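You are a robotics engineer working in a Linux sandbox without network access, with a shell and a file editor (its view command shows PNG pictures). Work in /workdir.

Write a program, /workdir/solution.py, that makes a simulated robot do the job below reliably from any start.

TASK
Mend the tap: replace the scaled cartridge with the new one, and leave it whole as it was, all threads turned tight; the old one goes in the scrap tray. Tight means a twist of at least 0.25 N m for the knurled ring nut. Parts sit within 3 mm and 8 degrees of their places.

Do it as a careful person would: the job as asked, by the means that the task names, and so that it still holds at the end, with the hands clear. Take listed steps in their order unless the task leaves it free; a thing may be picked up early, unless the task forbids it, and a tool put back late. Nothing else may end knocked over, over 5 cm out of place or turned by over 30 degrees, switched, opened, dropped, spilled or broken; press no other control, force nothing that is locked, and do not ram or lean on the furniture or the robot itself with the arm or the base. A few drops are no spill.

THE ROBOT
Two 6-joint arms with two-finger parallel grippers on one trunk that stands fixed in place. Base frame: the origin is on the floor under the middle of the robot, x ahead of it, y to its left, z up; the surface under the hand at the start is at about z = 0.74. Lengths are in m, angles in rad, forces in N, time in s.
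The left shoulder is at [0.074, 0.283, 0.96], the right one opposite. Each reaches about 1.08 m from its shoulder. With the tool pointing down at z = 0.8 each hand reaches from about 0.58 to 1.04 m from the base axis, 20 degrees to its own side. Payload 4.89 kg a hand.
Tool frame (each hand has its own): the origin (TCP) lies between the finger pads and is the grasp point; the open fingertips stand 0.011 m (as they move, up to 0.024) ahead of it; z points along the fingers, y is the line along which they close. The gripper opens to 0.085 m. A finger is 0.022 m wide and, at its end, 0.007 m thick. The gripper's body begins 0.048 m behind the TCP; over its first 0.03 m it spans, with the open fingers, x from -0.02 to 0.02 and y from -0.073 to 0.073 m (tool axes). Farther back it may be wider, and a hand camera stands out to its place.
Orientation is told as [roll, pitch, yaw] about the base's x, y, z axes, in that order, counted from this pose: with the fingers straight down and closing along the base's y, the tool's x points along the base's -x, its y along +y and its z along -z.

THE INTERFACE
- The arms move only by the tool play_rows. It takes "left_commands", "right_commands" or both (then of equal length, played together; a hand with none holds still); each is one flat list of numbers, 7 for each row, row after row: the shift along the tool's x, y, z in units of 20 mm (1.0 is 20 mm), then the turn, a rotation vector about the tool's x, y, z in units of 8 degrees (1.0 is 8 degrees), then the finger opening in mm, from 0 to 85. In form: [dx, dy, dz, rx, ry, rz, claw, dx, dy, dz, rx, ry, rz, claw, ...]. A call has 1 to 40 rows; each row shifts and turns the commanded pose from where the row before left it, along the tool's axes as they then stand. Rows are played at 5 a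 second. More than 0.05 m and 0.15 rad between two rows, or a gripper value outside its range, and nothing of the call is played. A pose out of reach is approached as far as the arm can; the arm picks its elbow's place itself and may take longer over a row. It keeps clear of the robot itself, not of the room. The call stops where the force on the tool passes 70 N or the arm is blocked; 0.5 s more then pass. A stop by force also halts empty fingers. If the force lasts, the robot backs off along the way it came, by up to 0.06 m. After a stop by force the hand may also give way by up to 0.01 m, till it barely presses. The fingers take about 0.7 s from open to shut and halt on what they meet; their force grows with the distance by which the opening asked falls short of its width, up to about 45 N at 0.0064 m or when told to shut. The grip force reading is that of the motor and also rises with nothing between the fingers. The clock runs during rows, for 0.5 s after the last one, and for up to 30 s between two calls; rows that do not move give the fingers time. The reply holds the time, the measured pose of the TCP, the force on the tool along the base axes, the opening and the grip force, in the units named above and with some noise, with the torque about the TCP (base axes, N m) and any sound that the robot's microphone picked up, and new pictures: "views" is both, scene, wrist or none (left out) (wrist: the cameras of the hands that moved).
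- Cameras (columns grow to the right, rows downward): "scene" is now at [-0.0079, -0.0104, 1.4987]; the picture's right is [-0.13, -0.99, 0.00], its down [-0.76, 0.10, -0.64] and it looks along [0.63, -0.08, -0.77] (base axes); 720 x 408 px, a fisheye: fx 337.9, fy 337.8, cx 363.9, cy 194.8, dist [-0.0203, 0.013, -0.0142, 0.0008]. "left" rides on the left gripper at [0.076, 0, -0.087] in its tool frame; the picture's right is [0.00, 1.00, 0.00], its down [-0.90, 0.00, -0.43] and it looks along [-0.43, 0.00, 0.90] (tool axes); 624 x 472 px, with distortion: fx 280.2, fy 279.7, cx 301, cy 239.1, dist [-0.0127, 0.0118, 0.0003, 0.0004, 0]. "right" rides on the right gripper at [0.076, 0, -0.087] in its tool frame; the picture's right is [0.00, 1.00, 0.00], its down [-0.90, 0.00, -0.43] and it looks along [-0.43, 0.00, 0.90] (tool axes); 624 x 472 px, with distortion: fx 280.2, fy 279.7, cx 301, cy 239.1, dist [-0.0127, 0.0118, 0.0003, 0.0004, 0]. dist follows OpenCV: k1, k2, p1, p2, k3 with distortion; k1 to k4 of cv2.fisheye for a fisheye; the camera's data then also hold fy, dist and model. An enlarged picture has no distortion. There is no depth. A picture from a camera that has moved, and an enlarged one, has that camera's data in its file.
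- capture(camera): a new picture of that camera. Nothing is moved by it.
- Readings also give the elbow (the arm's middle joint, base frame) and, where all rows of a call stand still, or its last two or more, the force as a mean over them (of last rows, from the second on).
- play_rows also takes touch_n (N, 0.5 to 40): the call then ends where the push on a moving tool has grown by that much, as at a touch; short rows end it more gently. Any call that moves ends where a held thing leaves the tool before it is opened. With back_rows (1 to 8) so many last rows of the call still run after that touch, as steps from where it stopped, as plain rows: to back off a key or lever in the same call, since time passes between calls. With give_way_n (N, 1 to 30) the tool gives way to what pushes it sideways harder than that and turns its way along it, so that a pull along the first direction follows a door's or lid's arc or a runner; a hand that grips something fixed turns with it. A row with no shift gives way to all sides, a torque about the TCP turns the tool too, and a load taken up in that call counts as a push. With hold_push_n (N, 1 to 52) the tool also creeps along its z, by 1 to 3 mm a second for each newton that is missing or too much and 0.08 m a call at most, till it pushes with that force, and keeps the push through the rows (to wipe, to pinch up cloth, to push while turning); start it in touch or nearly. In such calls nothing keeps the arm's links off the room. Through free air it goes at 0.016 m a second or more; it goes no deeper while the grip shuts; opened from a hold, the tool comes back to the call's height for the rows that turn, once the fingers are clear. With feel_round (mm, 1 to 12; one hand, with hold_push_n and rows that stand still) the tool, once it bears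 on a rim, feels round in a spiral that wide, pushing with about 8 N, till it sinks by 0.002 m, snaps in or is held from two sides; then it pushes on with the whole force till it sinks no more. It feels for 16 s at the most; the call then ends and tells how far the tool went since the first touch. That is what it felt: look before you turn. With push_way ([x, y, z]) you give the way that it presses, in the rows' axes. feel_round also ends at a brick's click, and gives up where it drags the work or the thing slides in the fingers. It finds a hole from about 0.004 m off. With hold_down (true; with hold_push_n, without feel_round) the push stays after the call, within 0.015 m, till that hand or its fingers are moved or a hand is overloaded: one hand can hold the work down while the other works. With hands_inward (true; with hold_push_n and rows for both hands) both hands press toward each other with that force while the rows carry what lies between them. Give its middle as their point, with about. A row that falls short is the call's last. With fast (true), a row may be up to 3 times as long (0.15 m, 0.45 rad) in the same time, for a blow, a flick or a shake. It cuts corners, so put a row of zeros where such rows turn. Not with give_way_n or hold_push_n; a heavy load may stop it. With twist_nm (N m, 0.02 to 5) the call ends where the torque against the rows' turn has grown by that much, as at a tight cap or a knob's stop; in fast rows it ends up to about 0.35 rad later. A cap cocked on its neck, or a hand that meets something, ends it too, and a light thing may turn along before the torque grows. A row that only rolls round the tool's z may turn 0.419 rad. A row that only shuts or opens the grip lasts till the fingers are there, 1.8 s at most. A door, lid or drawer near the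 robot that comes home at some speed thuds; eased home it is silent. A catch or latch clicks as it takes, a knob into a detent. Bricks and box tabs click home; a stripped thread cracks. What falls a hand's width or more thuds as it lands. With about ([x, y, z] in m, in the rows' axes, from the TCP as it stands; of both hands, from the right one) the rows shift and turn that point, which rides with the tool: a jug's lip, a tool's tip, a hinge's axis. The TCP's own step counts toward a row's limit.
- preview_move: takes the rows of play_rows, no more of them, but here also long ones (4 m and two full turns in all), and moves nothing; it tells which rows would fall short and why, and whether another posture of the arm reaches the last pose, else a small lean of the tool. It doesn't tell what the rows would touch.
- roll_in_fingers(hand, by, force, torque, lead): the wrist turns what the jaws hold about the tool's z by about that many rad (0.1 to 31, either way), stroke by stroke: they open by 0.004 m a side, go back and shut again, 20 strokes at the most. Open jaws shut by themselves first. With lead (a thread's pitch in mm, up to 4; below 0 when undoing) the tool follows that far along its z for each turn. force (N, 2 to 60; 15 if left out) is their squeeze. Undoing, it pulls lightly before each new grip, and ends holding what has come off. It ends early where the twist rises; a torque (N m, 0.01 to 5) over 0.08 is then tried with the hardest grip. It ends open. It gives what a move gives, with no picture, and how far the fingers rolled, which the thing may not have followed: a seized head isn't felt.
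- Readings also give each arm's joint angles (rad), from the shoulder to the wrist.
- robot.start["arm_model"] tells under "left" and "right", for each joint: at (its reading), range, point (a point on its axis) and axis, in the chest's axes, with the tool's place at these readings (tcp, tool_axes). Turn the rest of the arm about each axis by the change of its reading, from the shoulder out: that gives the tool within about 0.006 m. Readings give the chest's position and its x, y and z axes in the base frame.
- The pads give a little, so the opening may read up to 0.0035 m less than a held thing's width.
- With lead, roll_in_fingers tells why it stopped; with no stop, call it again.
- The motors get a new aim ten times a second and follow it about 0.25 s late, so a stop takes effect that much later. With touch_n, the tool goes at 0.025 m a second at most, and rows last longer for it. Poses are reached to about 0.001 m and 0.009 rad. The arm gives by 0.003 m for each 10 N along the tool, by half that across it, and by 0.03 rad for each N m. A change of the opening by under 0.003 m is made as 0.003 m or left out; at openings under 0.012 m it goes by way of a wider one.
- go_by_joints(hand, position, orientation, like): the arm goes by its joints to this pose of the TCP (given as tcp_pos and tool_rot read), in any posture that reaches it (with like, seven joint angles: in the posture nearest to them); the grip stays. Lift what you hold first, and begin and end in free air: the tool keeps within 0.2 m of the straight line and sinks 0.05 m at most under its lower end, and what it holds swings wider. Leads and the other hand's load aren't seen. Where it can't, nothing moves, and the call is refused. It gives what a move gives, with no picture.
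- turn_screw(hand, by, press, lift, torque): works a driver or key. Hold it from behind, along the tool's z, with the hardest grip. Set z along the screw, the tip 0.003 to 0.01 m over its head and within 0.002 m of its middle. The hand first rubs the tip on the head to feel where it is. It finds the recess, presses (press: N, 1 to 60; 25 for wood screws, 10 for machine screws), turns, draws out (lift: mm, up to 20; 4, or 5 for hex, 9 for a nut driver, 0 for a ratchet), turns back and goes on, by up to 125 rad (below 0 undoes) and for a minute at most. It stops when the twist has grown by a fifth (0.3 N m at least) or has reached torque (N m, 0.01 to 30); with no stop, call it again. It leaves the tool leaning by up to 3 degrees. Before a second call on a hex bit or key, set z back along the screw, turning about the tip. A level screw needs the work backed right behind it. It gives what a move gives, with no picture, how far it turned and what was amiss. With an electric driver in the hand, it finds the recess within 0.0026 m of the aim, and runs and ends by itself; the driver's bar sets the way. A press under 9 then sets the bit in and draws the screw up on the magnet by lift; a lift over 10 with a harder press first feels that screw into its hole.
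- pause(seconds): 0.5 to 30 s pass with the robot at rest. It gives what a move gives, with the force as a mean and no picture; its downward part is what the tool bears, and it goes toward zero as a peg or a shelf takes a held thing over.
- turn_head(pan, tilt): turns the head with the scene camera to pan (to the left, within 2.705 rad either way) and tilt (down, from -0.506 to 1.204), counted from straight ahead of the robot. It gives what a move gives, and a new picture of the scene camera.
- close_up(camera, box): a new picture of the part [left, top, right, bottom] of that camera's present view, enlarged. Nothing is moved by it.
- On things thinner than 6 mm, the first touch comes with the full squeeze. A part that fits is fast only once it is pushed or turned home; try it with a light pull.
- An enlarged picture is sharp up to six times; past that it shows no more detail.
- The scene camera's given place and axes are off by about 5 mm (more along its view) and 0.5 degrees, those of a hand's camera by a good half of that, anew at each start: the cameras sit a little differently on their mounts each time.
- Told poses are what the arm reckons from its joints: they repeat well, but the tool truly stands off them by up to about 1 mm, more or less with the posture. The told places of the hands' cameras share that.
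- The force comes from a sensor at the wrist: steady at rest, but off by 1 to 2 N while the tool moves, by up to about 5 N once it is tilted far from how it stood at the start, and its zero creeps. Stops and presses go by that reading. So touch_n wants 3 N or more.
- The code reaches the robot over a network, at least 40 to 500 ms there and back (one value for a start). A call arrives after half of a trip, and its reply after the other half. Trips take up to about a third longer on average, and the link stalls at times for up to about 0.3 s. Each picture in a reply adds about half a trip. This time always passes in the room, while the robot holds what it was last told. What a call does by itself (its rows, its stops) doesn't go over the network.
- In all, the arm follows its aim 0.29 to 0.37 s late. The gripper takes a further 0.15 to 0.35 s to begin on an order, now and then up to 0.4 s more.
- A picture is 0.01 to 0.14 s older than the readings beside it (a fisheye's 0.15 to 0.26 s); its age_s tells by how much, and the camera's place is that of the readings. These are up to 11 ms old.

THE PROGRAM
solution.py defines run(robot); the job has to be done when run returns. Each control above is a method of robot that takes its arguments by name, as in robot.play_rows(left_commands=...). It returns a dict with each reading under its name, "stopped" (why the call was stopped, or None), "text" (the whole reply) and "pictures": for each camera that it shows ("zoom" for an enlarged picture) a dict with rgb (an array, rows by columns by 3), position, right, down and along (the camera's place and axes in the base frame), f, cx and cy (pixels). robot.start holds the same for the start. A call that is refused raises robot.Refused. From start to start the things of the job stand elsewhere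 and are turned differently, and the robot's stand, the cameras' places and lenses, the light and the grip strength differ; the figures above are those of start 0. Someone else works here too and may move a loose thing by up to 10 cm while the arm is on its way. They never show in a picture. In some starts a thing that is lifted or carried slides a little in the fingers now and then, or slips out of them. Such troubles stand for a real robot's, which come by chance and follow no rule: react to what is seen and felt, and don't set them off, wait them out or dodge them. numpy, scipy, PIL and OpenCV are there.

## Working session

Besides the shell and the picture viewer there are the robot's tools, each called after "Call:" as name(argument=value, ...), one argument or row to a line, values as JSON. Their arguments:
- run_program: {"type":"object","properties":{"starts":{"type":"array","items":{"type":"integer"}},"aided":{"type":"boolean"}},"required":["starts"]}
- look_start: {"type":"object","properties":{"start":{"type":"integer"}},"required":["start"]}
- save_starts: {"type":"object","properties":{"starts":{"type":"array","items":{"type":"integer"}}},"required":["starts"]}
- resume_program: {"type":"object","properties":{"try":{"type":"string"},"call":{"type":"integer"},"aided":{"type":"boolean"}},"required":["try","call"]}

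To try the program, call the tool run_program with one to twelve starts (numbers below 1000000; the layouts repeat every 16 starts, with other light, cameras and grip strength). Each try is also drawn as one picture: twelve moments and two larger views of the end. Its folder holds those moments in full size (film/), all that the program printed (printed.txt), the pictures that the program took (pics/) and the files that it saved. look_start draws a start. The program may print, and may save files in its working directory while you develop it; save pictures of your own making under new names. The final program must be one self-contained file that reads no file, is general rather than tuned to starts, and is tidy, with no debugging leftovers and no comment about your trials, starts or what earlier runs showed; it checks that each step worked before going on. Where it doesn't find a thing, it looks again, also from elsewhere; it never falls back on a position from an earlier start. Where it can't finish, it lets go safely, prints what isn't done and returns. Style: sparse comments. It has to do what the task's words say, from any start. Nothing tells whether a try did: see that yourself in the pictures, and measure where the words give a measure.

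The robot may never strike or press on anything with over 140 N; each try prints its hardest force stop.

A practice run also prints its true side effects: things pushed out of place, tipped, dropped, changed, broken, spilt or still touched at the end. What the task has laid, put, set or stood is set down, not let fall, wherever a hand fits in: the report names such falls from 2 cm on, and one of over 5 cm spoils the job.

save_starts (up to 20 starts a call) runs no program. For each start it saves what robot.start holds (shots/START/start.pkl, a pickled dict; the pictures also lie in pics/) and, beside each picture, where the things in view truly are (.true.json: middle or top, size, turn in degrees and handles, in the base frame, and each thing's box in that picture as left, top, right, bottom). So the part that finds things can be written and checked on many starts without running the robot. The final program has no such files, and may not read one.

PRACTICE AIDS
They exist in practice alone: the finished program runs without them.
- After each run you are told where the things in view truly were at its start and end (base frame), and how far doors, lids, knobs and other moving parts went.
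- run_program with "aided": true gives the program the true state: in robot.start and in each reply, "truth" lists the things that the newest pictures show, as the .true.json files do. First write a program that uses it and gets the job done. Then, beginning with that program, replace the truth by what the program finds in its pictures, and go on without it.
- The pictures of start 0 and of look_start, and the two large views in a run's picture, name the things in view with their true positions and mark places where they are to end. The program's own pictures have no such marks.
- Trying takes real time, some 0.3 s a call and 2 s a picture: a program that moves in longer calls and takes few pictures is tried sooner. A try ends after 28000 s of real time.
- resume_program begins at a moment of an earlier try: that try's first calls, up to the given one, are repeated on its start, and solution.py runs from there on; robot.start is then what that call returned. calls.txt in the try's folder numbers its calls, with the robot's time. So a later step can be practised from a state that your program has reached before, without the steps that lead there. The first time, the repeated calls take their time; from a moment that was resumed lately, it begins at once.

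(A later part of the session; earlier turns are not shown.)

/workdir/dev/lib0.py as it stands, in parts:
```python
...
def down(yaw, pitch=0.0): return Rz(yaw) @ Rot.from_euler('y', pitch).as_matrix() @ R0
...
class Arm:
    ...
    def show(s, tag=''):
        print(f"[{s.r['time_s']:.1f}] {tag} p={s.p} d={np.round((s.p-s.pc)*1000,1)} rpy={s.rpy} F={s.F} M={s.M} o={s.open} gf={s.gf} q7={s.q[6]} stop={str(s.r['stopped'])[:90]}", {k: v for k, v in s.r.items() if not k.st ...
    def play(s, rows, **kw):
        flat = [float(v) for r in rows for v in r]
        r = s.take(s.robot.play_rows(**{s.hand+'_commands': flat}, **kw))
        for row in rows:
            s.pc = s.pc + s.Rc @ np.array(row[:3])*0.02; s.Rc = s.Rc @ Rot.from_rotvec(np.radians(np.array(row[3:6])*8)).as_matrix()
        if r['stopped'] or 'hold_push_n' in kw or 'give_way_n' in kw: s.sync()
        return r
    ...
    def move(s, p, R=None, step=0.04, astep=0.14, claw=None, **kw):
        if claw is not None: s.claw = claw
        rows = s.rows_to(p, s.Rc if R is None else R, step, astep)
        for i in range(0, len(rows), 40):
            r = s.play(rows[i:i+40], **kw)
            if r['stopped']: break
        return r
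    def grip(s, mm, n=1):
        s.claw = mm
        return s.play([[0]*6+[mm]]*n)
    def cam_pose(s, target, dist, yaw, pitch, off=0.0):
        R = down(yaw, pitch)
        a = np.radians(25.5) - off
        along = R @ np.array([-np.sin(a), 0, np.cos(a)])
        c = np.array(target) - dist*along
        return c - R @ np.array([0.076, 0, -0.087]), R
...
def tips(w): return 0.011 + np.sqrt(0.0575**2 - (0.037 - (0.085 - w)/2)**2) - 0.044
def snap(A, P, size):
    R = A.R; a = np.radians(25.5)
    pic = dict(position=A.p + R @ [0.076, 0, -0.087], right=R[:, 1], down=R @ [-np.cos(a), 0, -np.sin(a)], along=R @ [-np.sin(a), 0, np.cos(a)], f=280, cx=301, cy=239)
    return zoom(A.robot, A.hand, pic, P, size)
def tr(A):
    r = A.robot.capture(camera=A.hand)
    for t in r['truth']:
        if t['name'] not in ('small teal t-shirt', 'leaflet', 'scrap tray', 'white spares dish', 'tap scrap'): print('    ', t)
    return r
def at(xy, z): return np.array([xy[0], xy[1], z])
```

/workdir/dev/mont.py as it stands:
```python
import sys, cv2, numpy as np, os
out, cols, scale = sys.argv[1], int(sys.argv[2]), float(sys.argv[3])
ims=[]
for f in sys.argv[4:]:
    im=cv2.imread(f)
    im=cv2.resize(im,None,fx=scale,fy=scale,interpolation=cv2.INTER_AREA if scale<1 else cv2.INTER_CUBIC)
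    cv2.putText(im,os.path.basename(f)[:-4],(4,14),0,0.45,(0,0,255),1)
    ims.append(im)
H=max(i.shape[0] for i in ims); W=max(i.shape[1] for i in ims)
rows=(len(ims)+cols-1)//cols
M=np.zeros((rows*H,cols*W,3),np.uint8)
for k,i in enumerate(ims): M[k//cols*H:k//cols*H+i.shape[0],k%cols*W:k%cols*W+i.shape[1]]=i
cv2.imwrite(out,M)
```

```bash
cd /workdir; P=runs/006_start0; grep -v "new cartr\|chrome dome\|tap lever\|scaled\|^[a-z]" $P/printed.txt | sed "s/'size'.*'yaw'/yaw/" | cut -c1-300; python3 -c "
import json,glob
for b in range(16):
  for s in (b,b+16,b+32,b+48):
    try: d={t['name']:t for c in ('scene','left','right') for t in json.load(open(f'shots/{s}/pics/000_{c}.true.json'))['things']}
    except Exception as e: continue
    print(s, *[(n[:4], d[n].get('centre',d[n].get('top'))[:2], d[n].get('yaw')) for n in ('chrome dome','new cartridge','tap scrap','leaflet') if n in d], d['mixer tap']['foot_top_z'], len(d))
"
```

```text
[58.7]  p=[0.7726 0.0651 0.8799] d=[-0.4 -0.3  0.5] rpy=[-0.002 -0.002  0.451] F=[0.3 0.5 0.5] M=[-0.07  0.04  0.02] o=0.0623 gf=0.0 q7=0.742 stop=None 
[60.8] nut p=[0.7725 0.0653 0.8799] d=[-0.5 -0.1  0.5] rpy=[-0.002 -0.002  0.451] F=[ 0.5 -0.2  1.9] M=[0.16 0.45 0.  ] o=0.0482 gf=44.8 q7=0.742 stop=None 
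[62.0] pull p=[0.7725 0.0653 0.8799] d=[-0.5 -0.1 -1.5] rpy=[-0.002 -0.002  0.451] F=[ 0.4 -0.5  0.9] M=[0.19 0.42 0.03] o=0.0482 gf=44.7 q7=0.744 stop=None 
[63.1] pull p=[0.7725 0.0653 0.88  ] d=[-0.5 -0.1 -3.4] rpy=[-0.002 -0.002  0.451] F=[-0.5 -0.4 -3.7] M=[0.18 0.53 0.04] o=0.0482 gf=44.6 q7=0.744 stop=None 
[64.2] pull p=[0.7723 0.0654 0.88  ] d=[-0.7  0.  -5.4] rpy=[-0.002  0.     0.451] F=[ -2.6   0.4 -10.6] M=[-0.13 -0.1   0.03] o=0.0482 gf=44.2 q7=0.744 stop=None 
[65.3] pull p=[0.7725 0.0656 0.8803] d=[-0.5  0.2 -7.1] rpy=[0.    0.003 0.45 ] F=[ -0.2  -0.2 -16.8] M=[0.   0.07 0.03] o=0.0482 gf=44.1 q7=0.742 stop=None 
[66.4] pull p=[0.773  0.0656 0.883 ] d=[-0.   0.2 -6.4] rpy=[0.    0.005 0.45 ] F=[  0.   -0.3 -19.4] M=[-0.04  0.17  0.  ] o=0.0482 gf=43.9 q7=0.742 stop=None 
[67.5] pull p=[0.7732 0.0655 0.8846] d=[ 0.2  0.1 -6.8] rpy=[-0.001  0.005  0.45 ] F=[  0.7  -0.3 -19.4] M=[-0.04  0.28  0.  ] o=0.0482 gf=43.9 q7=0.74 stop=None 
[68.7] pull p=[0.7735 0.0658 0.8873] d=[ 0.5  0.4 -6.1] rpy=[-0.001  0.003  0.45 ] F=[  0.1   0.1 -19.3] M=[-0.1   0.18 -0.01] o=0.0482 gf=44.8 q7=0.74 stop=None 
     {'name': 'mixer tap', 'centre': [0.794, 0.075, 0.81], yaw: 116.0, 'tilt': 0, 'foot_top_z': [0.746, 0.873]}
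     {'name': 'knurled ring nut', 'centre': [0.773, 0.066, 0.875], yaw: 116.0, 'tilt': 0, 'foot_top_z': [0.862, 0.887]}
[70.9]  p=[0.7726 0.065  0.88  ] d=[-0.4 -0.4  0.6] rpy=[-0.002 -0.003  0.45 ] F=[-5.9  0.9 -6.2] M=[-0.37 -0.1  -0.04] o=0.0482 gf=44.3 q7=0.744 stop=None 
[71.8] turn p=[0.7725 0.065  0.88  ] d=[-0.5 -0.4  0.6] rpy=[-0.002 -0.004  0.468] F=[-6.   1.6 -4.9] M=[ 0.16  0.23 -0.04] o=0.0482 gf=44.4 q7=0.761 stop=None 
[72.8] turn p=[0.7726 0.0649 0.88  ] d=[-0.4 -0.5  0.6] rpy=[-0.002 -0.003  0.477] F=[-6.5  2.7 -5.4] M=[-0.14 -0.18  0.04] o=0.0482 gf=44.4 q7=0.77 stop=None 
[73.7] turn p=[0.7726 0.065  0.88  ] d=[-0.4 -0.4  0.6] rpy=[-0.002 -0.003  0.494] F=[-4.2 -1.8 -4.6] M=[0.84 0.67 0.04] o=0.0482 gf=43.9 q7=0.787 stop=None 
[74.6] turn p=[0.7726 0.065  0.88  ] d=[-0.4 -0.4  0.6] rpy=[-0.002 -0.004  0.508] F=[-4.4  0.4 -7.4] M=[ 0.16 -0.12 -0.04] o=0.0482 gf=44.4 q7=0.803 stop=None 
[75.5] turn p=[0.7726 0.0649 0.88  ] d=[-0.4 -0.5  0.6] rpy=[-0.002 -0.003  0.52 ] F=[-6.2  0.7 -5. ] M=[-0.28 -0.25 -0.05] o=0.0482 gf=44.4 q7=0.813 stop=None 
[76.4] turn p=[0.7728 0.0651 0.88  ] d=[-0.2 -0.3  0.6] rpy=[-0.002 -0.004  0.536] F=[-4.6  0.9 -6.1] M=[-0.26 -0.35 -0.03] o=0.0482 gf=44.4 q7=0.831 stop=None 
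[78.0] turn p=[0.7727 0.0652 0.8801] d=[-0.3 -0.2  0.7] rpy=[-0.002 -0.005  0.815] F=[-5.   0.6 -3. ] M=[ 0.21 -0.02 -0.05] o=0.0482 gf=44.2 q7=1.11 stop=None 
[79.5] turn p=[0.7726 0.0652 0.8802] d=[-0.4 -0.2  0.8] rpy=[-0.002 -0.004  1.089] F=[-6.1  1.7 -0.3] M=[ 0.01 -0.46 -0.06] o=0.0482 gf=43.9 q7=1.384 stop=None 
[81.0] turn p=[0.7725 0.0653 0.8802] d=[-0.5 -0.1  0.8] rpy=[ 0.    -0.002  1.37 ] F=[ 1.2 -0.7  1. ] M=[ 0.42  0.8  -0.04] o=0.0482 gf=44.5 q7=1.663 stop=None 
[82.5] turn p=[0.7724 0.0653 0.8803] d=[-0.6 -0.1  0.9] rpy=[ 0.002 -0.002  1.651] F=[-1.6  0.4  2.5] M=[-0.07 -0.77 -0.04] o=0.0482 gf=44.5 q7=1.944 stop=None 
     {'name': 'mixer tap', 'centre': [0.793, 0.075, 0.802], yaw: 116.0, 'tilt': 0, 'foot_top_z': [0.74, 0.865]}
     {'name': 'knurled ring nut', 'centre': [0.773, 0.065, 0.868], yaw: -175.0, 'tilt': 0, 'foot_top_z': [0.855, 0.88]}
[118.1] roll p=[0.7718 0.0638 0.8821] d=[0. 0. 0.] rpy=[ 0.003 -0.005  1.646] F=[-0.3 -0.2  0.7] M=[ 0.03 -0.04 -0.02] o=0.0716 gf=0.0 q7=1.941 stop=None {'fingers rolled': -6.283, 'strokes': 3}
     {'name': 'mixer tap', 'centre': [0.793, 0.074, 0.802], yaw: 115.0, 'tilt': 0, 'foot_top_z': [0.74, 0.865]}
     {'name': 'knurled ring nut', 'centre': [0.772, 0.064, 0.87], yaw: -176.0, 'tilt': 0, 'foot_top_z': [0.857, 0.882]}
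[154.9] roll p=[0.7718 0.0641 0.8839] d=[0. 0. 0.] rpy=[0.005 0.004 1.641] F=[-0.1 -0.4  1. ] M=[ 0.06 -0.02  0.  ] o=0.0716 gf=0.0 q7=1.934 stop=None {'fingers rolled': -6.283, 'strokes': 3}
     {'name': 'mixer tap', 'centre': [0.793, 0.074, 0.802], yaw: 115.0, 'tilt': 0, 'foot_top_z': [0.74, 0.865]}
     {'name': 'knurled ring nut', 'centre': [0.772, 0.064, 0.872], yaw: -176.0, 'tilt': 0, 'foot_top_z': [0.859, 0.884]}
[192.0] roll p=[0.7715 0.0635 0.8859] d=[0. 0. 0.] rpy=[-0.007  0.009  1.636] F=[-0.6  0.1  0.7] M=[ 0.01 -0.08  0.01] o=0.0716 gf=0.1 q7=1.929 stop=None {'fingers rolled': -6.283, 'strokes': 3}
     {'name': 'mixer tap', 'centre': [0.793, 0.074, 0.802], yaw: 115.0, 'tilt': 0, 'foot_top_z': [0.74, 0.865]}
     {'name': 'knurled ring nut', 'centre': [0.772, 0.064, 0.873], yaw: -176.0, 'tilt': 0, 'foot_top_z': [0.861, 0.886]}
[242.3] roll p=[0.7718 0.0624 0.8872] d=[0. 0. 0.] rpy=[-0.01   0.009  1.702] F=[-0.4 -0.2  1.2] M=[ 0.03 -0.05  0.01] o=0.0724 gf=0.1 q7=1.997 stop=None {'fingers rolled': -6.283, 'strokes': 5}
     {'name': 'mixer tap', 'centre': [0.791, 0.077, 0.802], yaw: 127.0, 'tilt': 0, 'foot_top_z': [0.74, 0.865]}
     {'name': 'knurled ring nut', 'centre': [0.772, 0.063, 0.873], yaw: -177.0, 'tilt': 0, 'foot_top_z': [0.861, 0.886]}
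[291.7] roll p=[0.7757 0.06   0.8902] d=[0. 0. 0.] rpy=[-0.018 -0.005  1.691] F=[0.2 0.3 1.8] M=[-0.03  0.03 -0.01] o=0.0731 gf=0.2 q7=1.993 stop=None {'fingers rolled': -6.283, 'strokes': 4}
     {'name': 'mixer tap', 'centre': [0.76, 0.079, 0.802], yaw: -135.0, 'tilt': 0, 'foot_top_z': [0.74, 0.865]}
     {'name': 'knurled ring nut', 'centre': [0.776, 0.063, 0.873], yaw: 64.0, 'tilt': 0, 'foot_top_z': [0.861, 0.886]}
[306.4] roll p=[0.7761 0.0596 0.8899] d=[0. 0. 0.] rpy=[-0.007 -0.013  1.881] F=[ 0.2 -0.5  1.3] M=[0.08 0.03 0.  ] o=0.0731 gf=0.1 q7=2.185 stop=it turns too hard, or the strokes slip, at about 1.08 N m {'fingers rolled': -0.192, 'strokes': 2}
     {'name': 'mixer tap', 'centre': [0.757, 0.079, 0.802], yaw: -130.0, 'tilt': 0, 'foot_top_z': [0.74, 0.865]}
     {'name': 'knurled ring nut', 'centre': [0.775, 0.064, 0.873], yaw: 65.0, 'tilt': 0, 'foot_top_z': [0.861, 0.886]}
[331.9] roll p=[0.7779 0.0606 0.8909] d=[0. 0. 0.] rpy=[ 0.006  0.007 -0.834] F=[ 0.1 -0.1  0.9] M=[ 0.01  0.01 -0.01] o=0.0742 gf=0.0 q7=-0.536 stop=it turns too hard, or the strokes slip, at about 1.13 N m {'fingers rolled': -0.436, 'strokes': 2}
     {'name': 'mixer tap', 'centre': [0.756, 0.079, 0.802], yaw: -127.0, 'tilt': 0, 'foot_top_z': [0.74, 0.865]}
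     {'name': 'knurled ring nut', 'centre': [0.774, 0.065, 0.873], yaw: 69.0, 'tilt': 0, 'foot_top_z': [0.861, 0.886]}
[366.3] roll p=[0.7765 0.0549 0.892 ] d=[0. 0. 0.] rpy=[-0.012 -0.005 -0.901] F=[ 0.2 -0.2  1.6] M=[0.02 0.03 0.01] o=0.0 gf=36.4 q7=-0.6 stop=the grip shut on nothing {'fingers rolled': -0.716, 'strokes': 2}
     {'name': 'mixer tap', 'centre': [0.736, 0.094, 0.802], yaw: -111.0, 'tilt': 0, 'foot_top_z': [0.74, 0.865]}
     {'name': 'knurled ring nut', 'centre': [0.757, 0.085, 0.873], yaw: 49.0, 'tilt': 0, 'foot_top_z': [0.861, 0.886]}
0 ('chro', [0.773, 0.065], 116.0) ('new ', [0.794, 0.323], 74.0) ('tap ', [0.671, -0.234], 95.0) ('leaf', [0.511, 0.208], 92.0) [0.74, 0.865] 9
16 ('chro', [0.773, 0.065], 116.0) ('new ', [0.794, 0.323], 74.0) ('tap ', [0.671, -0.234], 95.0) ('leaf', [0.511, 0.208], 92.0) [0.74, 0.865] 8
1 ('chro', [0.835, 0.01], 94.0) ('new ', [0.833, 0.237], 80.0) ('tap ', [0.781, -0.265], 113.0) ('leaf', [0.501, 0.142], 90.0) [0.74, 0.865] 8
17 ('chro', [0.835, 0.011], 94.0) ('new ', [0.833, 0.237], 80.0) ('tap ', [0.781, -0.265], 113.0) ('leaf', [0.501, 0.142], 90.0) [0.74, 0.865] 9
18 ('chro', [0.784, -0.044], 85.0) ('new ', [0.734, 0.188], 73.0) ('tap ', [0.682, -0.253], 98.0) ('leaf', [0.457, 0.154], 106.0) [0.74, 0.865] 9
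34 ('chro', [0.784, -0.044], 85.0) ('new ', [0.734, 0.188], 73.0) ('tap ', [0.682, -0.253], 98.0) ('leaf', [0.457, 0.153], 107.0) [0.74, 0.865] 8
50 ('chro', [0.784, -0.044], 85.0) ('new ', [0.734, 0.188], 73.0) ('tap ', [0.682, -0.253], 98.0) ('leaf', [0.456, 0.153], 107.0) [0.74, 0.865] 9
3 ('chro', [0.679, 0.133], 69.0) ('new ', [0.657, 0.359], 70.0) ('tap ', [0.692, -0.179], 75.0) ('leaf', [0.406, 0.329], 87.0) [0.74, 0.865] 9
19 ('chro', [0.679, 0.133], 69.0) ('new ', [0.657, 0.359], 70.0) ('tap ', [0.692, -0.179], 75.0) ('leaf', [0.406, 0.329], 87.0) [0.74, 0.865] 8
4 ('chro', [0.72, -0.005], 80.0) ('new ', [0.842, 0.184], 121.0) ('tap ', [0.79, -0.235], 128.0) ('leaf', [0.502, 0.308], 86.0) [0.74, 0.865] 8
20 ('chro', [0.72, -0.005], 80.0) ('new ', [0.842, 0.184], 121.0) ('tap ', [0.79, -0.235], 128.0) ('leaf', [0.502, 0.308], 86.0) [0.74, 0.865] 8
5 ('chro', [0.863, 0.129], 33.0) ('new ', [0.783, 0.358], 112.0) ('tap ', [0.701, -0.171], 121.0) ('leaf', [0.467, 0.282], 87.0) [0.74, 0.865] 7
21 ('chro', [0.863, 0.129], 33.0) ('new ', [0.783, 0.358], 112.0) ('tap ', [0.701, -0.171], 121.0) ('leaf', [0.467, 0.282], 87.0) [0.74, 0.865] 8
6 ('chro', [0.678, -0.022], 118.0) ('new ', [0.661, 0.223], 72.0) ('tap ', [0.615, -0.251], 127.0) ('leaf', [0.357, 0.107], 99.0) [0.74, 0.865] 9
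22 ('chro', [0.678, -0.022], 118.0) ('new ', [0.661, 0.223], 72.0) ('tap ', [0.615, -0.251], 127.0) ('leaf', [0.357, 0.107], 99.0) [0.74, 0.865] 9
7 ('chro', [0.816, 0.013], 80.0) ('new ', [0.803, 0.233], 61.0) ('tap ', [0.754, -0.22], 80.0) ('leaf', [0.547, 0.311], 91.0) [0.74, 0.865] 9
23 ('chro', [0.816, 0.013], 80.0) ('new ', [0.803, 0.233], 61.0) ('tap ', [0.754, -0.22], 80.0) ('leaf', [0.547, 0.311], 91.0) [0.74, 0.865] 9
8 ('chro', [0.744, 0.157], 61.0) ('new ', [0.769, 0.372], 77.0) ('tap ', [0.715, -0.088], 81.0) ('leaf', [0.503, 0.291], 94.0) [0.74, 0.865] 8
24 ('chro', [0.743, 0.158], 61.0) ('new ', [0.769, 0.372], 77.0) ('tap ', [0.715, -0.088], 82.0) ('leaf', [0.502, 0.291], 94.0) [0.74, 0.865] 8
9 ('chro', [0.693, -0.004], 81.0) ('new ', [0.703, 0.289], 82.0) ('tap ', [0.69, -0.302], 114.0) ('leaf', [0.422, 0.213], 96.0) [0.74, 0.865] 9
25 ('chro', [0.693, -0.004], 81.0) ('new ', [0.703, 0.289], 82.0) ('tap ', [0.69, -0.302], 114.0) ('leaf', [0.422, 0.213], 96.0) [0.74, 0.865] 9
10 ('chro', [0.714, -0.004], 112.0) ('new ', [0.744, 0.201], 82.0) ('tap ', [0.628, -0.196], 88.0) ('leaf', [0.428, 0.238], 89.0) [0.74, 0.865] 8
26 ('chro', [0.714, -0.004], 112.0) ('new ', [0.744, 0.201], 82.0) ('tap ', [0.628, -0.196], 88.0) ('leaf', [0.428, 0.238], 89.0) [0.74, 0.865] 9
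11 ('chro', [0.742, -0.132], 76.0) ('new ', [0.647, 0.188], 99.0) ('tap ', [0.699, -0.346], 96.0) ('leaf', [0.417, 0.171], 95.0) [0.74, 0.865] 9
27 ('chro', [0.742, -0.132], 76.0) ('new ', [0.647, 0.188], 99.0) ('tap ', [0.699, -0.346], 96.0) ('leaf', [0.417, 0.171], 95.0) [0.74, 0.865] 9
12 ('chro', [0.74, 0.072], 100.0) ('new ', [0.771, 0.295], 85.0) ('tap ', [0.769, -0.108], 90.0) ('leaf', [0.491, 0.284], 88.0) [0.74, 0.865] 7
28 ('chro', [0.74, 0.072], 100.0) ('new ', [0.771, 0.295], 85.0) ('tap ', [0.769, -0.108], 90.0) ('leaf', [0.491, 0.284], 88.0) [0.74, 0.865] 9
13 ('chro', [0.716, -0.114], 103.0) ('new ', [0.762, 0.072], 74.0) ('tap ', [0.792, -0.358], 85.0) ('leaf', [0.493, 0.193], 96.0) [0.74, 0.865] 8
29 ('chro', [0.716, -0.114], 103.0) ('new ', [0.761, 0.072], 74.0) ('tap ', [0.792, -0.358], 85.0) ('leaf', [0.493, 0.193], 96.0) [0.74, 0.865] 7
14 ('chro', [0.797, 0.017], 43.0) ('new ', [0.797, 0.331], 125.0) ('tap ', [0.734, -0.24], 76.0) ('leaf', [0.499, 0.242], 88.0) [0.74, 0.865] 8
30 ('chro', [0.797, 0.017], 43.0) ('new ', [0.797, 0.331], 125.0) ('tap ', [0.734, -0.24], 76.0) ('leaf', [0.499, 0.242], 88.0) [0.74, 0.865] 8
15 ('chro', [0.826, 0.035], 104.0) ('new ', [0.8, 0.237], 100.0) ('tap ', [0.929, -0.165], 124.0) ('leaf', [0.528, 0.211], 79.0) [0.74, 0.865] 7
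31 ('chro', [0.826, 0.035], 104.0) ('new ', [0.8, 0.237], 100.0) ('tap ', [0.929, -0.165], 124.0) ('leaf', [0.528, 0.211], 79.0) [0.74, 0.865] 8
```

```bash
cd /workdir; P=runs/006_start0; tail -42 $P/calls.txt | grep -n roll; python3 dev/mont.py tmp/m.png 3 0.75 $(ls $P/pics/*.png | tail -7 | sed -n '1p;2p;3p;4p;6p;7p')
```

```text
26:64 118.1 s roll_in_fingers
28:66 154.9 s roll_in_fingers
30:68 192.0 s roll_in_fingers
32:70 242.3 s roll_in_fingers
34:72 291.7 s roll_in_fingers
36:74 306.4 s roll_in_fingers
38:76 331.9 s roll_in_fingers
40:78 366.3 s roll_in_fingers
```

View /workdir/tmp/m.png

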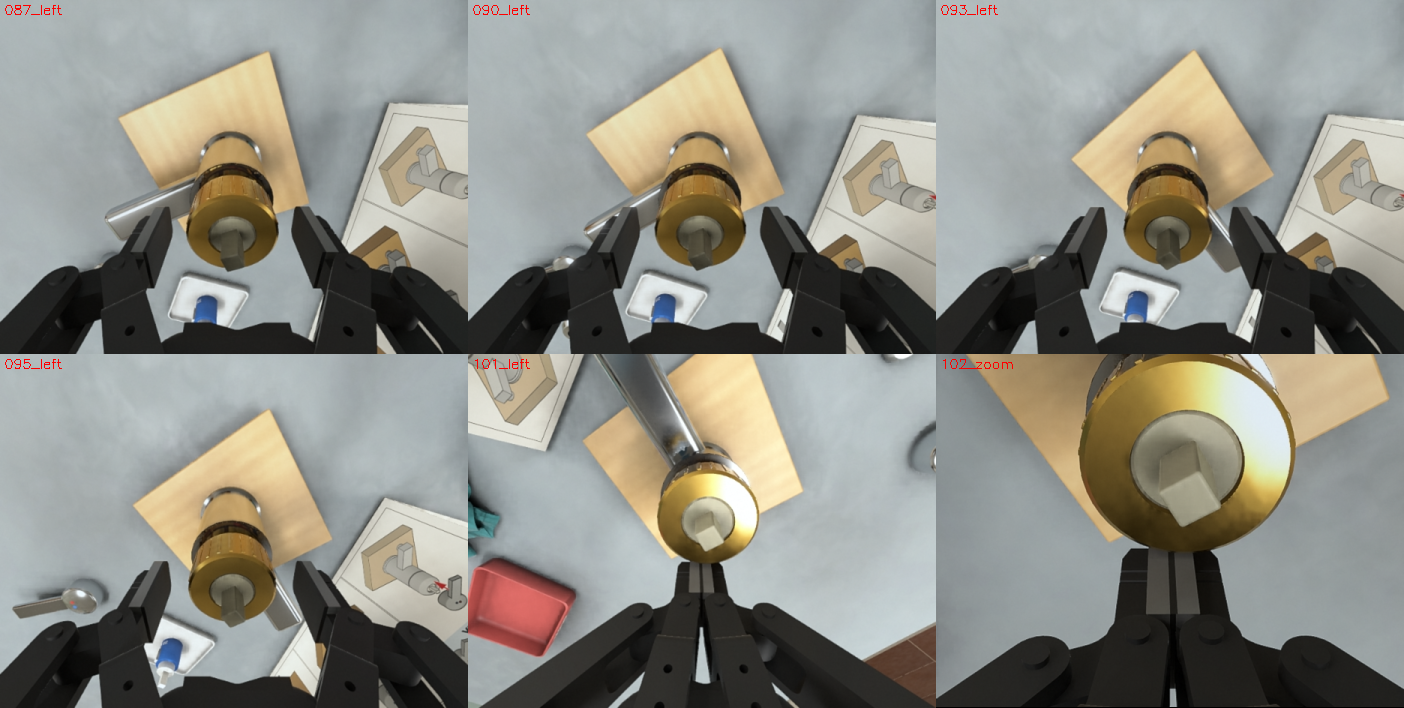

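```bash
cd /workdir; python3 - <<'EOF'
s=open('dev/lib0.py').read()
i=s.index("def tr(A):"); j=s.index("def at(")
s=s[:i]+'''def tr(A, names=('mixer', 'knurled', 'scaled')):
    r = A.robot.capture(camera=A.hand)
    print('      ', *[(t['name'][:7], t['centre'], t['yaw'], t['tilt'], t['foot_top_z']) for t in r['truth'] if t['name'].startswith(tuple(names)) and 'tilt' in t])
    return r
'''+s[j:]
open('dev/lib0.py','w').write(s)
EOF
cat dev/lib0.py > solution.py; cat >> solution.py <<'EOF'
def run(robot):
    L = Arm(robot, 'left')
    ax = np.array([0.772, 0.0641])
    z = 0.862 + tips(0.048)
    L.move(at(ax, z), down(1.64)); L.show()
    L.play([[0, 0, 0, 0, 0, 2.9, 60]]*10); L.show()
    L.grip(0); L.show('nut')
    L.play([[0, 0, -0.05, 0, 0, 0, 0]]*3); L.show('pull')
    for i in range(12):
        L.play([[0, 0, -0.0035, 0, 0, -1.5, 0]]*2); L.show('turn')
    tr(L)
    L.play([[0, 0, 0.05, 0, 0, 0, 0]]*3); L.show('unpull')
    L.grip(60)
    L.play([[0, 0, 0, 0, 0, 2.9, 60]]*10); L.show()
    L.grip(0); L.show('nut')
    L.play([[0, 0, -0.05, 0, 0, 0, 0]]*3); L.show('pull')
    for i in range(8):
        L.play([[0, 0, -0.0035, 0, 0, -1.5, 0]]*1); L.show('turn')
    tr(L)
    for i in range(12):
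        L.play([[0, 0, -0.05, 0, 0, 0, 0]]*2); L.show('pull')
        if L.F[2] < -14: break
    tr(L)
EOF
```

```text
(no output)
```

Call:
resume_program(
  try="006_start0",
  call=66,
  aided=true,
)

```text
start 0: the program ran to its end; ended at 206 s after 44 calls; force stops 0; side effects: tap nut is still touched; picture: runs/008_start0/film.png
truly, at the start (base frame, m): mixer tap middle [0.794, 0.075, 0.802], turned 116.0 degrees; new cartridge middle [0.794, 0.323, 0.776], turned 74.0 degrees; chrome dome middle [0.773, 0.065, 0.871], turned 116.0 degrees; tap lever middle [0.802, 0.079, 0.906], turned 116.0 degrees; tap scrap top [0.671, -0.234, 0.744], turned 95.0 degrees; small teal t-shirt middle [0.497, -0.121, 0.777], its own corners (two of the hem, then the upper outer ends) [[0.427, -0.122, 0.742], [0.481, -0.123, 0.741], [0.524, -0.216, 0.741], [0.437, -0.04, 0.745]], the middle of its top edge [0.588, -0.128, 0.741], 20% lying open; leaflet middle [0.511, 0.208, 0.873], turned 92.0 degrees; scrap tray middle [0.671, -0.234, 0.754], turned 95.0 degrees; white spares dish middle [0.793, 0.323, 0.746], turned 74.0 degrees
truly, at the end (base frame, m): mixer tap middle [0.793, 0.074, 0.802], turned 115.0 degrees; new cartridge middle [0.794, 0.323, 0.776], turned 74.0 degrees; knurled ring nut middle [0.772, 0.064, 0.901], turned -152.0 degrees; chrome dome middle [0.929, 0.38, 0.759], turned 116.0 degrees; tap lever middle [0.961, 0.266, 0.756], turned 116.0 degrees; scaled cartridge middle [0.773, 0.065, 0.872], turned 115.0 degrees; tap scrap top [0.671, -0.234, 0.744], turned 95.0 degrees; small teal t-shirt middle [0.497, -0.121, 0.777], its own corners (two of the hem, then the upper outer ends) [[0.427, -0.122, 0.742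], [0.481, -0.123, 0.741], [0.524, -0.216, 0.741], [0.437, -0.04, 0.745]], the middle of its top edge [0.588, -0.128, 0.741], 20% lying open; leaflet middle [0.513, 0.208, 0.873], turned 91.0 degrees; white spares dish middle [0.793, 0.323, 0.746], turned 74.0 degrees; scrap tray middle [0.671, -0.234, 0.754], turned 95.0 degrees
] F=[-0.5  0.1 -0.6] M=[ 0.   -0.07 -0.01] o=0.05 gf=43.5 q7=0.326 stop=None 
[192.2] turn p=[0.772  0.0642 0.8891] d=[0.  0.1 0.4] rpy=[ 0.    -0.003  0.248] F=[ 0.1 -0.2 -0.5] M=[ 0.03  0.02 -0.01] o=0.05 gf=44.5 q7=0.543 stop=None 
       ('mixer t', [0.793, 0.074, 0.802], 115.0, 0, [0.74, 0.865]) ('knurled', [0.772, 0.064, 0.876], -152.0, 0, [0.864, 0.889]) ('scaled ', [0.773, 0.065, 0.872], 115.0, 0, [0.84, 0.904])
[193.4] pull p=[0.7721 0.0641 0.8913] d=[0.1 0.  0.6] rpy=[ 0.    -0.003  0.248] F=[ 0.   0.3 -0.2] M=[-0.05  0.02  0.  ] o=0.05 gf=44.4 q7=0.543 stop=None 
[194.6] pull p=[0.772  0.0643 0.8939] d=[0.  0.2 1.2] rpy=[ 0.    -0.003  0.248] F=[-0.6  0.  -0.5] M=[ 0.01 -0.07 -0.01] o=0.05 gf=44.3 q7=0.543 stop=None 
[195.7] pull p=[0.7721 0.0643 0.8957] d=[0.1 0.2 1. ] rpy=[ 0.    -0.003  0.248] F=[ 0.3 -0.3 -0.3] M=[ 0.06  0.06 -0.01] o=0.05 gf=44.6 q7=0.543 stop=None 
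[196.8] pull p=[0.7721 0.0641 0.8972] d=[0.1 0.  0.5] rpy=[ 0.    -0.003  0.248] F=[ 0.5 -0.1 -0.3] M=[ 0.01  0.08 -0.01] o=0.05 gf=43.9 q7=0.543 stop=None 
[197.9] pull p=[0.7721 0.0643 0.8997] d=[0.1 0.2 1. ] rpy=[ 0.    -0.003  0.248] F=[ 0.1 -0.2 -0.9] M=[ 0.02  0.03 -0.01] o=0.05 gf=44.3 q7=0.543 stop=None 
[199.0] pull p=[0.7721 0.0642 0.9017] d=[0.1 0.1 1. ] rpy=[ 0.    -0.003  0.248] F=[ 0.1 -0.9 -0.5] M=[ 0.13  0.02 -0.01] o=0.05 gf=44.6 q7=0.543 stop=None 
[200.2] pull p=[0.772  0.0641 0.9035] d=[0.  0.  0.8] rpy=[ 0.    -0.003  0.248] F=[ 0.  -0.2 -1.1] M=[ 0.03  0.01 -0.01] o=0.05 gf=44.8 q7=0.543 stop=None 
[201.3] pull p=[0.7722 0.064  0.9057] d=[ 0.2 -0.1  1. ] rpy=[ 0.    -0.003  0.248] F=[-0.6 -0.2 -0.9] M=[ 0.03 -0.08 -0.01] o=0.05 gf=44.9 q7=0.543 stop=None 
[202.4] pull p=[0.7724 0.0643 0.9078] d=[0.4 0.2 1.1] rpy=[ 0.    -0.003  0.248] F=[-0.8 -0.5 -0.9] M=[ 0.08 -0.1  -0.02] o=0.05 gf=44.4 q7=0.543 stop=None 
[203.5] pull p=[0.7722 0.0641 0.9097] d=[0.2 0.  1. ] rpy=[ 0.    -0.003  0.248] F=[-0.4 -0.6 -0.1] M=[ 0.1  -0.06 -0.01] o=0.05 gf=43.8 q7=0.543 stop=None 
[204.6] pull p=[0.7723 0.0642 0.9115] d=[0.3 0.1 0.8] rpy=[ 0.    -0.003  0.248] F=[-0.1 -0.5  0.3] M=[ 0.08 -0.01 -0.01] o=0.05 gf=44.5 q7=0.543 stop=None 
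[205.8] pull p=[0.7723 0.0641 0.9137] d=[0.3 0.  1. ] rpy=[ 0.    -0.003  0.248] F=[-0.3 -0.7 -0.3] M=[ 0.1  -0.03 -0.01] o=0.05 gf=44.5 q7=0.543 stop=None 
       ('mixer t', [0.793, 0.074, 0.802], 115.0, 0, [0.74, 0.865]) ('knurled', [0.772, 0.064, 0.901], -152.0, 0, [0.889, 0.914]) ('scaled ', [0.773, 0.065, 0.872], 115.0, 0, [0.84, 0.904])
```

```bash
cd /workdir; cat > dev/pr.sh <<'EOF'
P=$(ls -d runs/*/ | tail -1); [ -n "$1" ] && P=$(ls -d runs/$1*/); echo $P; sed "s/ stop=None//; s/  */ /g" $P/printed.txt | cut -c1-${2:-260}
EOF
sh dev/pr.sh
```

```text
runs/008_start0/
[155.9] p=[0.7718 0.064 0.8837] d=[-0.2 -0.1 0.3] rpy=[0.006 0.003 1.64 ] F=[-0.2 -0.3 1. ] M=[ 0.05 -0.02 -0.01] o=0.0716 gf=0.3 q7=1.934 
[158.6] p=[0.7717 0.0638 0.8836] d=[-0.3 -0.3 0.2] rpy=[-0.002 -0.002 -2.41 ] F=[-0.5 0.2 1.3] M=[-0.03 -0.07 -0.02] o=0.0608 gf=0.0 q7=-2.115 
[160.7] nut p=[0.7716 0.0637 0.8837] d=[-0.4 -0.4 0.3] rpy=[-0.002 -0.002 -2.41 ] F=[-0.5 0.1 1.4] M=[ 0. -0.09 -0.01] o=0.0497 gf=44.0 q7=-2.115 
[162.1] pull p=[0.7716 0.0637 0.8837] d=[-0.4 -0.4 -2.7] rpy=[-0.002 -0.002 -2.41 ] F=[-0.2 -0.1 -6.3] M=[-0.02 -0.13 -0.01] o=0.0497 gf=43.5 q7=-2.115 
[163.2] turn p=[0.7717 0.0637 0.8839] d=[-0.3 -0.4 -2.7] rpy=[-0.002 0. -1.988] F=[-0.1 0. -7.9] M=[-0.02 0. -0.04] o=0.0497 gf=44.2 q7=-1.693 
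[164.3] turn p=[0.7718 0.0636 0.884 ] d=[-0.2 -0.5 -2.7] rpy=[-0.002 0. -1.571] F=[-0.7 -0.5 -7.9] M=[ 0.06 -0.03 -0.05] o=0.0497 gf=44.9 q7=-1.276 
[165.4] turn p=[0.7719 0.0637 0.8841] d=[-0.1 -0.4 -2.8] rpy=[-0.002 0. -1.155] F=[-1.7 -0.1 -8. ] M=[ 0.05 -0.19 -0.05] o=0.0497 gf=44.3 q7=-0.86 
[166.5] turn p=[0.7719 0.0637 0.8844] d=[-0.1 -0.4 -2.6] rpy=[ 0. 0.002 -0.736] F=[-1.4 0.5 -8.8] M=[-0.04 -0.11 -0.03] o=0.0497 gf=43.5 q7=-0.442 
[167.6] turn p=[0.7719 0.0638 0.8845] d=[-0.1 -0.3 -2.6] rpy=[ 0. 0.001 -0.316] F=[-1.2 1. -8. ] M=[-0.11 -0.08 -0.04] o=0.0497 gf=44.3 q7=-0.021 
[168.8] turn p=[0.772 0.0639 0.8846] d=[ 0. -0.2 -2.7] rpy=[0. 0.002 0.107] F=[-1. 0.9 -8.3] M=[-0.08 -0.04 -0.05] o=0.0497 gf=44.2 q7=0.401 
[169.9] turn p=[0.7719 0.0641 0.8848] d=[-0.1 0. -2.6] rpy=[0.002 0. 0.522] F=[-0.8 -0.3 -8.9] M=[ 0.06 -0.02 -0.05] o=0.0497 gf=44.3 q7=0.817 
[171.0] turn p=[0.7718 0.0641 0.8849] d=[-0.2 0. -2.7] rpy=[0.001 0. 0.939] F=[-0.7 0.1 -8.1] M=[ 0.02 0.03 -0.05] o=0.0497 gf=44.1 q7=1.234 
[172.1] turn p=[0.7717 0.0644 0.8852] d=[-0.3 0.3 -2.5] rpy=[ 0.002 -0.002 1.358] F=[-1.6 -0.1 -8.6] M=[ 0.05 -0.08 -0.05] o=0.0497 gf=44.5 q7=1.653 
[173.2] turn p=[0.7716 0.0644 0.8854] d=[-0.4 0.3 -2.4] rpy=[ 0.002 -0.001 1.779] F=[-0.9 0.1 -8.3] M=[-0.01 0.02 -0.04] o=0.0497 gf=43.7 q7=2.072 
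[174.3] turn p=[0.7715 0.0643 0.8855] d=[-0.5 0.2 -2.5] rpy=[ 0. -0.002 2.197] F=[ -1.7 -0.6 -11.1] M=[ 0.08 -0.12 -0.05] o=0.0497 gf=44.1 q7=2.491 
[175.5] turn p=[0.7714 0.0643 0.8856] d=[-0.6 0.2 -2.5] rpy=[ 0. -0.003 2.619] F=[ -1.4 -0.6 -11.8] M=[ 0.08 -0.05 -0.04] o=0.0497 gf=43.8 q7=2.913 
 ('mixer t', [0.793, 0.074, 0.802], 115.0, 0, [0.74, 0.865]) ('knurled', [0.772, 0.064, 0.873], 112.0, 0, [0.861, 0.886]) ('scaled ', [0.773, 0.065, 0.872], 115.0, 0, [0.84, 0.904])
[176.9] unpull p=[0.7714 0.0643 0.8856] d=[-0.6 0.2 0.5] rpy=[ 0. -0.002 2.618] F=[-1.2 -0.1 -4. ] M=[0.07 0.01 0. ] o=0.0497 gf=44.7 q7=2.913 
[181.4] p=[0.7719 0.0637 0.886 ] d=[-0.1 -0.4 0.9] rpy=[-0.004 -0.002 -1.429] F=[-0.4 0.1 0.8] M=[ 0. -0.06 0. ] o=0.0608 gf=0.1 q7=-1.136 
[183.5] nut p=[0.7716 0.0635 0.886 ] d=[-0.4 -0.6 0.9] rpy=[-0.002 -0.002 -1.428] F=[ 0.8 -0.6 1.5] M=[ 0.1 0.11 -0.01] o=0.05 gf=44.6 q7=-1.134 
[184.9] pull p=[0.7716 0.0635 0.886 ] d=[-0.4 -0.6 -2.1] rpy=[-0.002 -0.002 -1.428] F=[ 0.8 -0.9 -6.2] M=[0.11 0.04 0. ] o=0.05 gf=44.2 q7=-1.134 
[185.8] turn p=[0.7722 0.0642 0.8894] d=[0.2 0.1 1.2] rpy=[ 0. -0.004 -1.222] F=[-0.8 -0.7 0.6] M=[-0.01 -0.04 0. ] o=0.05 gf=44.4 q7=-0.929 
[186.7] turn p=[0.772 0.0643 0.8891] d=[0. 0.2 0.8] rpy=[-0.002 -0.003 -1.014] F=[-0.4 -0.3 -0.2] M=[ 0.01 -0.04 -0.01] o=0.05 gf=44.1 q7=-0.721 
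[187.6] turn p=[0.7719 0.0644 0.8887] d=[-0.1 0.3 0.4] rpy=[-0.002 -0.003 -0.805] F=[ 0.1 -0.3 -0.1] M=[0.06 0.02 0.01] o=0.05 gf=44.8 q7=-0.511 
[188.5] turn p=[0.7717 0.0644 0.8895] d=[-0.3 0.3 1.1] rpy=[-0.002 -0.003 -0.593] F=[-0.2 -0.5 -0.2] M=[ 0.07 -0.02 -0.01] o=0.05 gf=44.3 q7=-0.3 
[189.4] turn p=[0.7721 0.0643 0.8888] d=[0.1 0.2 0.3] rpy=[-0.002 -0.003 -0.382] F=[-0.7 -0.8 0.1] M=[ 0.13 -0.1 0.01] o=0.05 gf=44.0 q7=-0.087 
[190.4] turn p=[0.7721 0.0643 0.8891] d=[0.1 0.2 0.6] rpy=[ 0. -0.003 -0.171] F=[ 0.2 -0.6 -0.2] M=[0.09 0.05 0. ] o=0.05 gf=44.1 q7=0.122 
[191.3] turn p=[0.7721 0.0643 0.8898] d=[0.1 0.2 1.2] rpy=[ 0. -0.004 0.031] F=[-0.5 0.1 -0.6] M=[ 0. -0.07 -0.01] o=0.05 gf=43.5 q7=0.326 
[192.2] turn p=[0.772 0.0642 0.8891] d=[0. 0.1 0.4] rpy=[ 0. -0.003 0.248] F=[ 0.1 -0.2 -0.5] M=[ 0.03 0.02 -0.01] o=0.05 gf=44.5 q7=0.543 
 ('mixer t', [0.793, 0.074, 0.802], 115.0, 0, [0.74, 0.865]) ('knurled', [0.772, 0.064, 0.876], -152.0, 0, [0.864, 0.889]) ('scaled ', [0.773, 0.065, 0.872], 115.0, 0, [0.84, 0.904])
[193.4] pull p=[0.7721 0.0641 0.8913] d=[0.1 0. 0.6] rpy=[ 0. -0.003 0.248] F=[ 0. 0.3 -0.2] M=[-0.05 0.02 0. ] o=0.05 gf=44.4 q7=0.543 
[194.6] pull p=[0.772 0.0643 0.8939] d=[0. 0.2 1.2] rpy=[ 0. -0.003 0.248] F=[-0.6 0. -0.5] M=[ 0.01 -0.07 -0.01] o=0.05 gf=44.3 q7=0.543 
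[195.7] pull p=[0.7721 0.0643 0.8957] d=[0.1 0.2 1. ] rpy=[ 0. -0.003 0.248] F=[ 0.3 -0.3 -0.3] M=[ 0.06 0.06 -0.01] o=0.05 gf=44.6 q7=0.543 
[196.8] pull p=[0.7721 0.0641 0.8972] d=[0.1 0. 0.5] rpy=[ 0. -0.003 0.248] F=[ 0.5 -0.1 -0.3] M=[ 0.01 0.08 -0.01] o=0.05 gf=43.9 q7=0.543 
[197.9] pull p=[0.7721 0.0643 0.8997] d=[0.1 0.2 1. ] rpy=[ 0. -0.003 0.248] F=[ 0.1 -0.2 -0.9] M=[ 0.02 0.03 -0.01] o=0.05 gf=44.3 q7=0.543 
[199.0] pull p=[0.7721 0.0642 0.9017] d=[0.1 0.1 1. ] rpy=[ 0. -0.003 0.248] F=[ 0.1 -0.9 -0.5] M=[ 0.13 0.02 -0.01] o=0.05 gf=44.6 q7=0.543 
[200.2] pull p=[0.772 0.0641 0.9035] d=[0. 0. 0.8] rpy=[ 0. -0.003 0.248] F=[ 0. -0.2 -1.1] M=[ 0.03 0.01 -0.01] o=0.05 gf=44.8 q7=0.543 
[201.3] pull p=[0.7722 0.064 0.9057] d=[ 0.2 -0.1 1. ] rpy=[ 0. -0.003 0.248] F=[-0.6 -0.2 -0.9] M=[ 0.03 -0.08 -0.01] o=0.05 gf=44.9 q7=0.543 
[202.4] pull p=[0.7724 0.0643 0.9078] d=[0.4 0.2 1.1] rpy=[ 0. -0.003 0.248] F=[-0.8 -0.5 -0.9] M=[ 0.08 -0.1 -0.02] o=0.05 gf=44.4 q7=0.543 
[203.5] pull p=[0.7722 0.0641 0.9097] d=[0.2 0. 1. ] rpy=[ 0. -0.003 0.248] F=[-0.4 -0.6 -0.1] M=[ 0.1 -0.06 -0.01] o=0.05 gf=43.8 q7=0.543 
[204.6] pull p=[0.7723 0.0642 0.9115] d=[0.3 0.1 0.8] rpy=[ 0. -0.003 0.248] F=[-0.1 -0.5 0.3] M=[ 0.08 -0.01 -0.01] o=0.05 gf=44.5 q7=0.543 
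[205.8] pull p=[0.7723 0.0641 0.9137] d=[0.3 0. 1. ] rpy=[ 0. -0.003 0.248] F=[-0.3 -0.7 -0.3] M=[ 0.1 -0.03 -0.01] o=0.05 gf=44.5 q7=0.543 
 ('mixer t', [0.793, 0.074, 0.802], 115.0, 0, [0.74, 0.865]) ('knurled', [0.772, 0.064, 0.901], -152.0, 0, [0.889, 0.914]) ('scaled ', [0.773, 0.065, 0.872], 115.0, 0, [0.84, 0.904])
```

```bash
cd /workdir; tail -1 runs/008_start0/calls.txt
cat dev/lib0.py > solution.py; cat >> solution.py <<'EOF'
def run(robot):
    L = Arm(robot, 'left')
    ax = np.array([0.772, 0.0641]); yaw = np.radians(25); D = down(yaw)
    L.move(at(ax, 0.95), D, step=0.01)
    P = [0.86, 0.21]
    L.move(at(P, 0.95)); L.move(at(P, 0.775), step=0.03); L.show()
    L.move(at(P, 0.755), step=0.002, touch_n=4); L.show('down')
    L.grip(70); L.show()
    L.move(at(P, 0.84), D); L.show(); tr(L); snap(L, at(P, 0.75), 0.1)
    L.move(at(P, 0.95)); L.move(at(ax, 0.94)); snap(L, at(ax, 0.875), 0.08)
    L.move(at(ax, 0.96), down(yaw-1.57)); snap(L, at(ax, 0.875), 0.08)
    p, R = L.cam_pose(at(ax, 0.875), 0.2, yaw-1.57, -0.9)
    L.move(p, R); L.show(); snap(L, at(ax, 0.875), 0.08)
    L.move(at(ax, 0.97), down(yaw-1.57)); L.move(at(ax, 0.94), D)
    z = 0.867 + tips(0.035)
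    L.move(at(ax, z), D, step=0.01, claw=50); L.grip(0); L.show('cart'); snap(L, at(ax, 0.875), 0.08)
    for i in range(16):
        L.play([[0, 0, -0.05, 0, 0, 0, 0]]*2); L.show('pull')
        if L.F[2] < -18: return
    tr(L)
    L.move(at(ax, 0.96), D, step=0.01);  snap(L, at(ax, 0.865), 0.1)
    P = [0.74, -0.08]
    L.move(at(P, 0.96)); L.move(at(P, z-0.1+0.01), step=0.03); L.show()
    L.move(at(P, z-0.11), step=0.002, touch_n=4); L.show('down')
    L.grip(70); L.show()
    L.move(at(P, 0.85), D); L.show(); tr(L); snap(L, at(P, 0.77), 0.1)
    L.move(at(P, 0.93), D); L.move(at(ax, 0.92), D); snap(L, at(ax, 0.86), 0.08)
    L.move(at(ax + 0.076*np.array([np.cos(yaw), np.sin(yaw)]), 0.92), D); snap(L, at(ax, 0.86), 0.08)
EOF
```

```text
110 205.8 s capture
```

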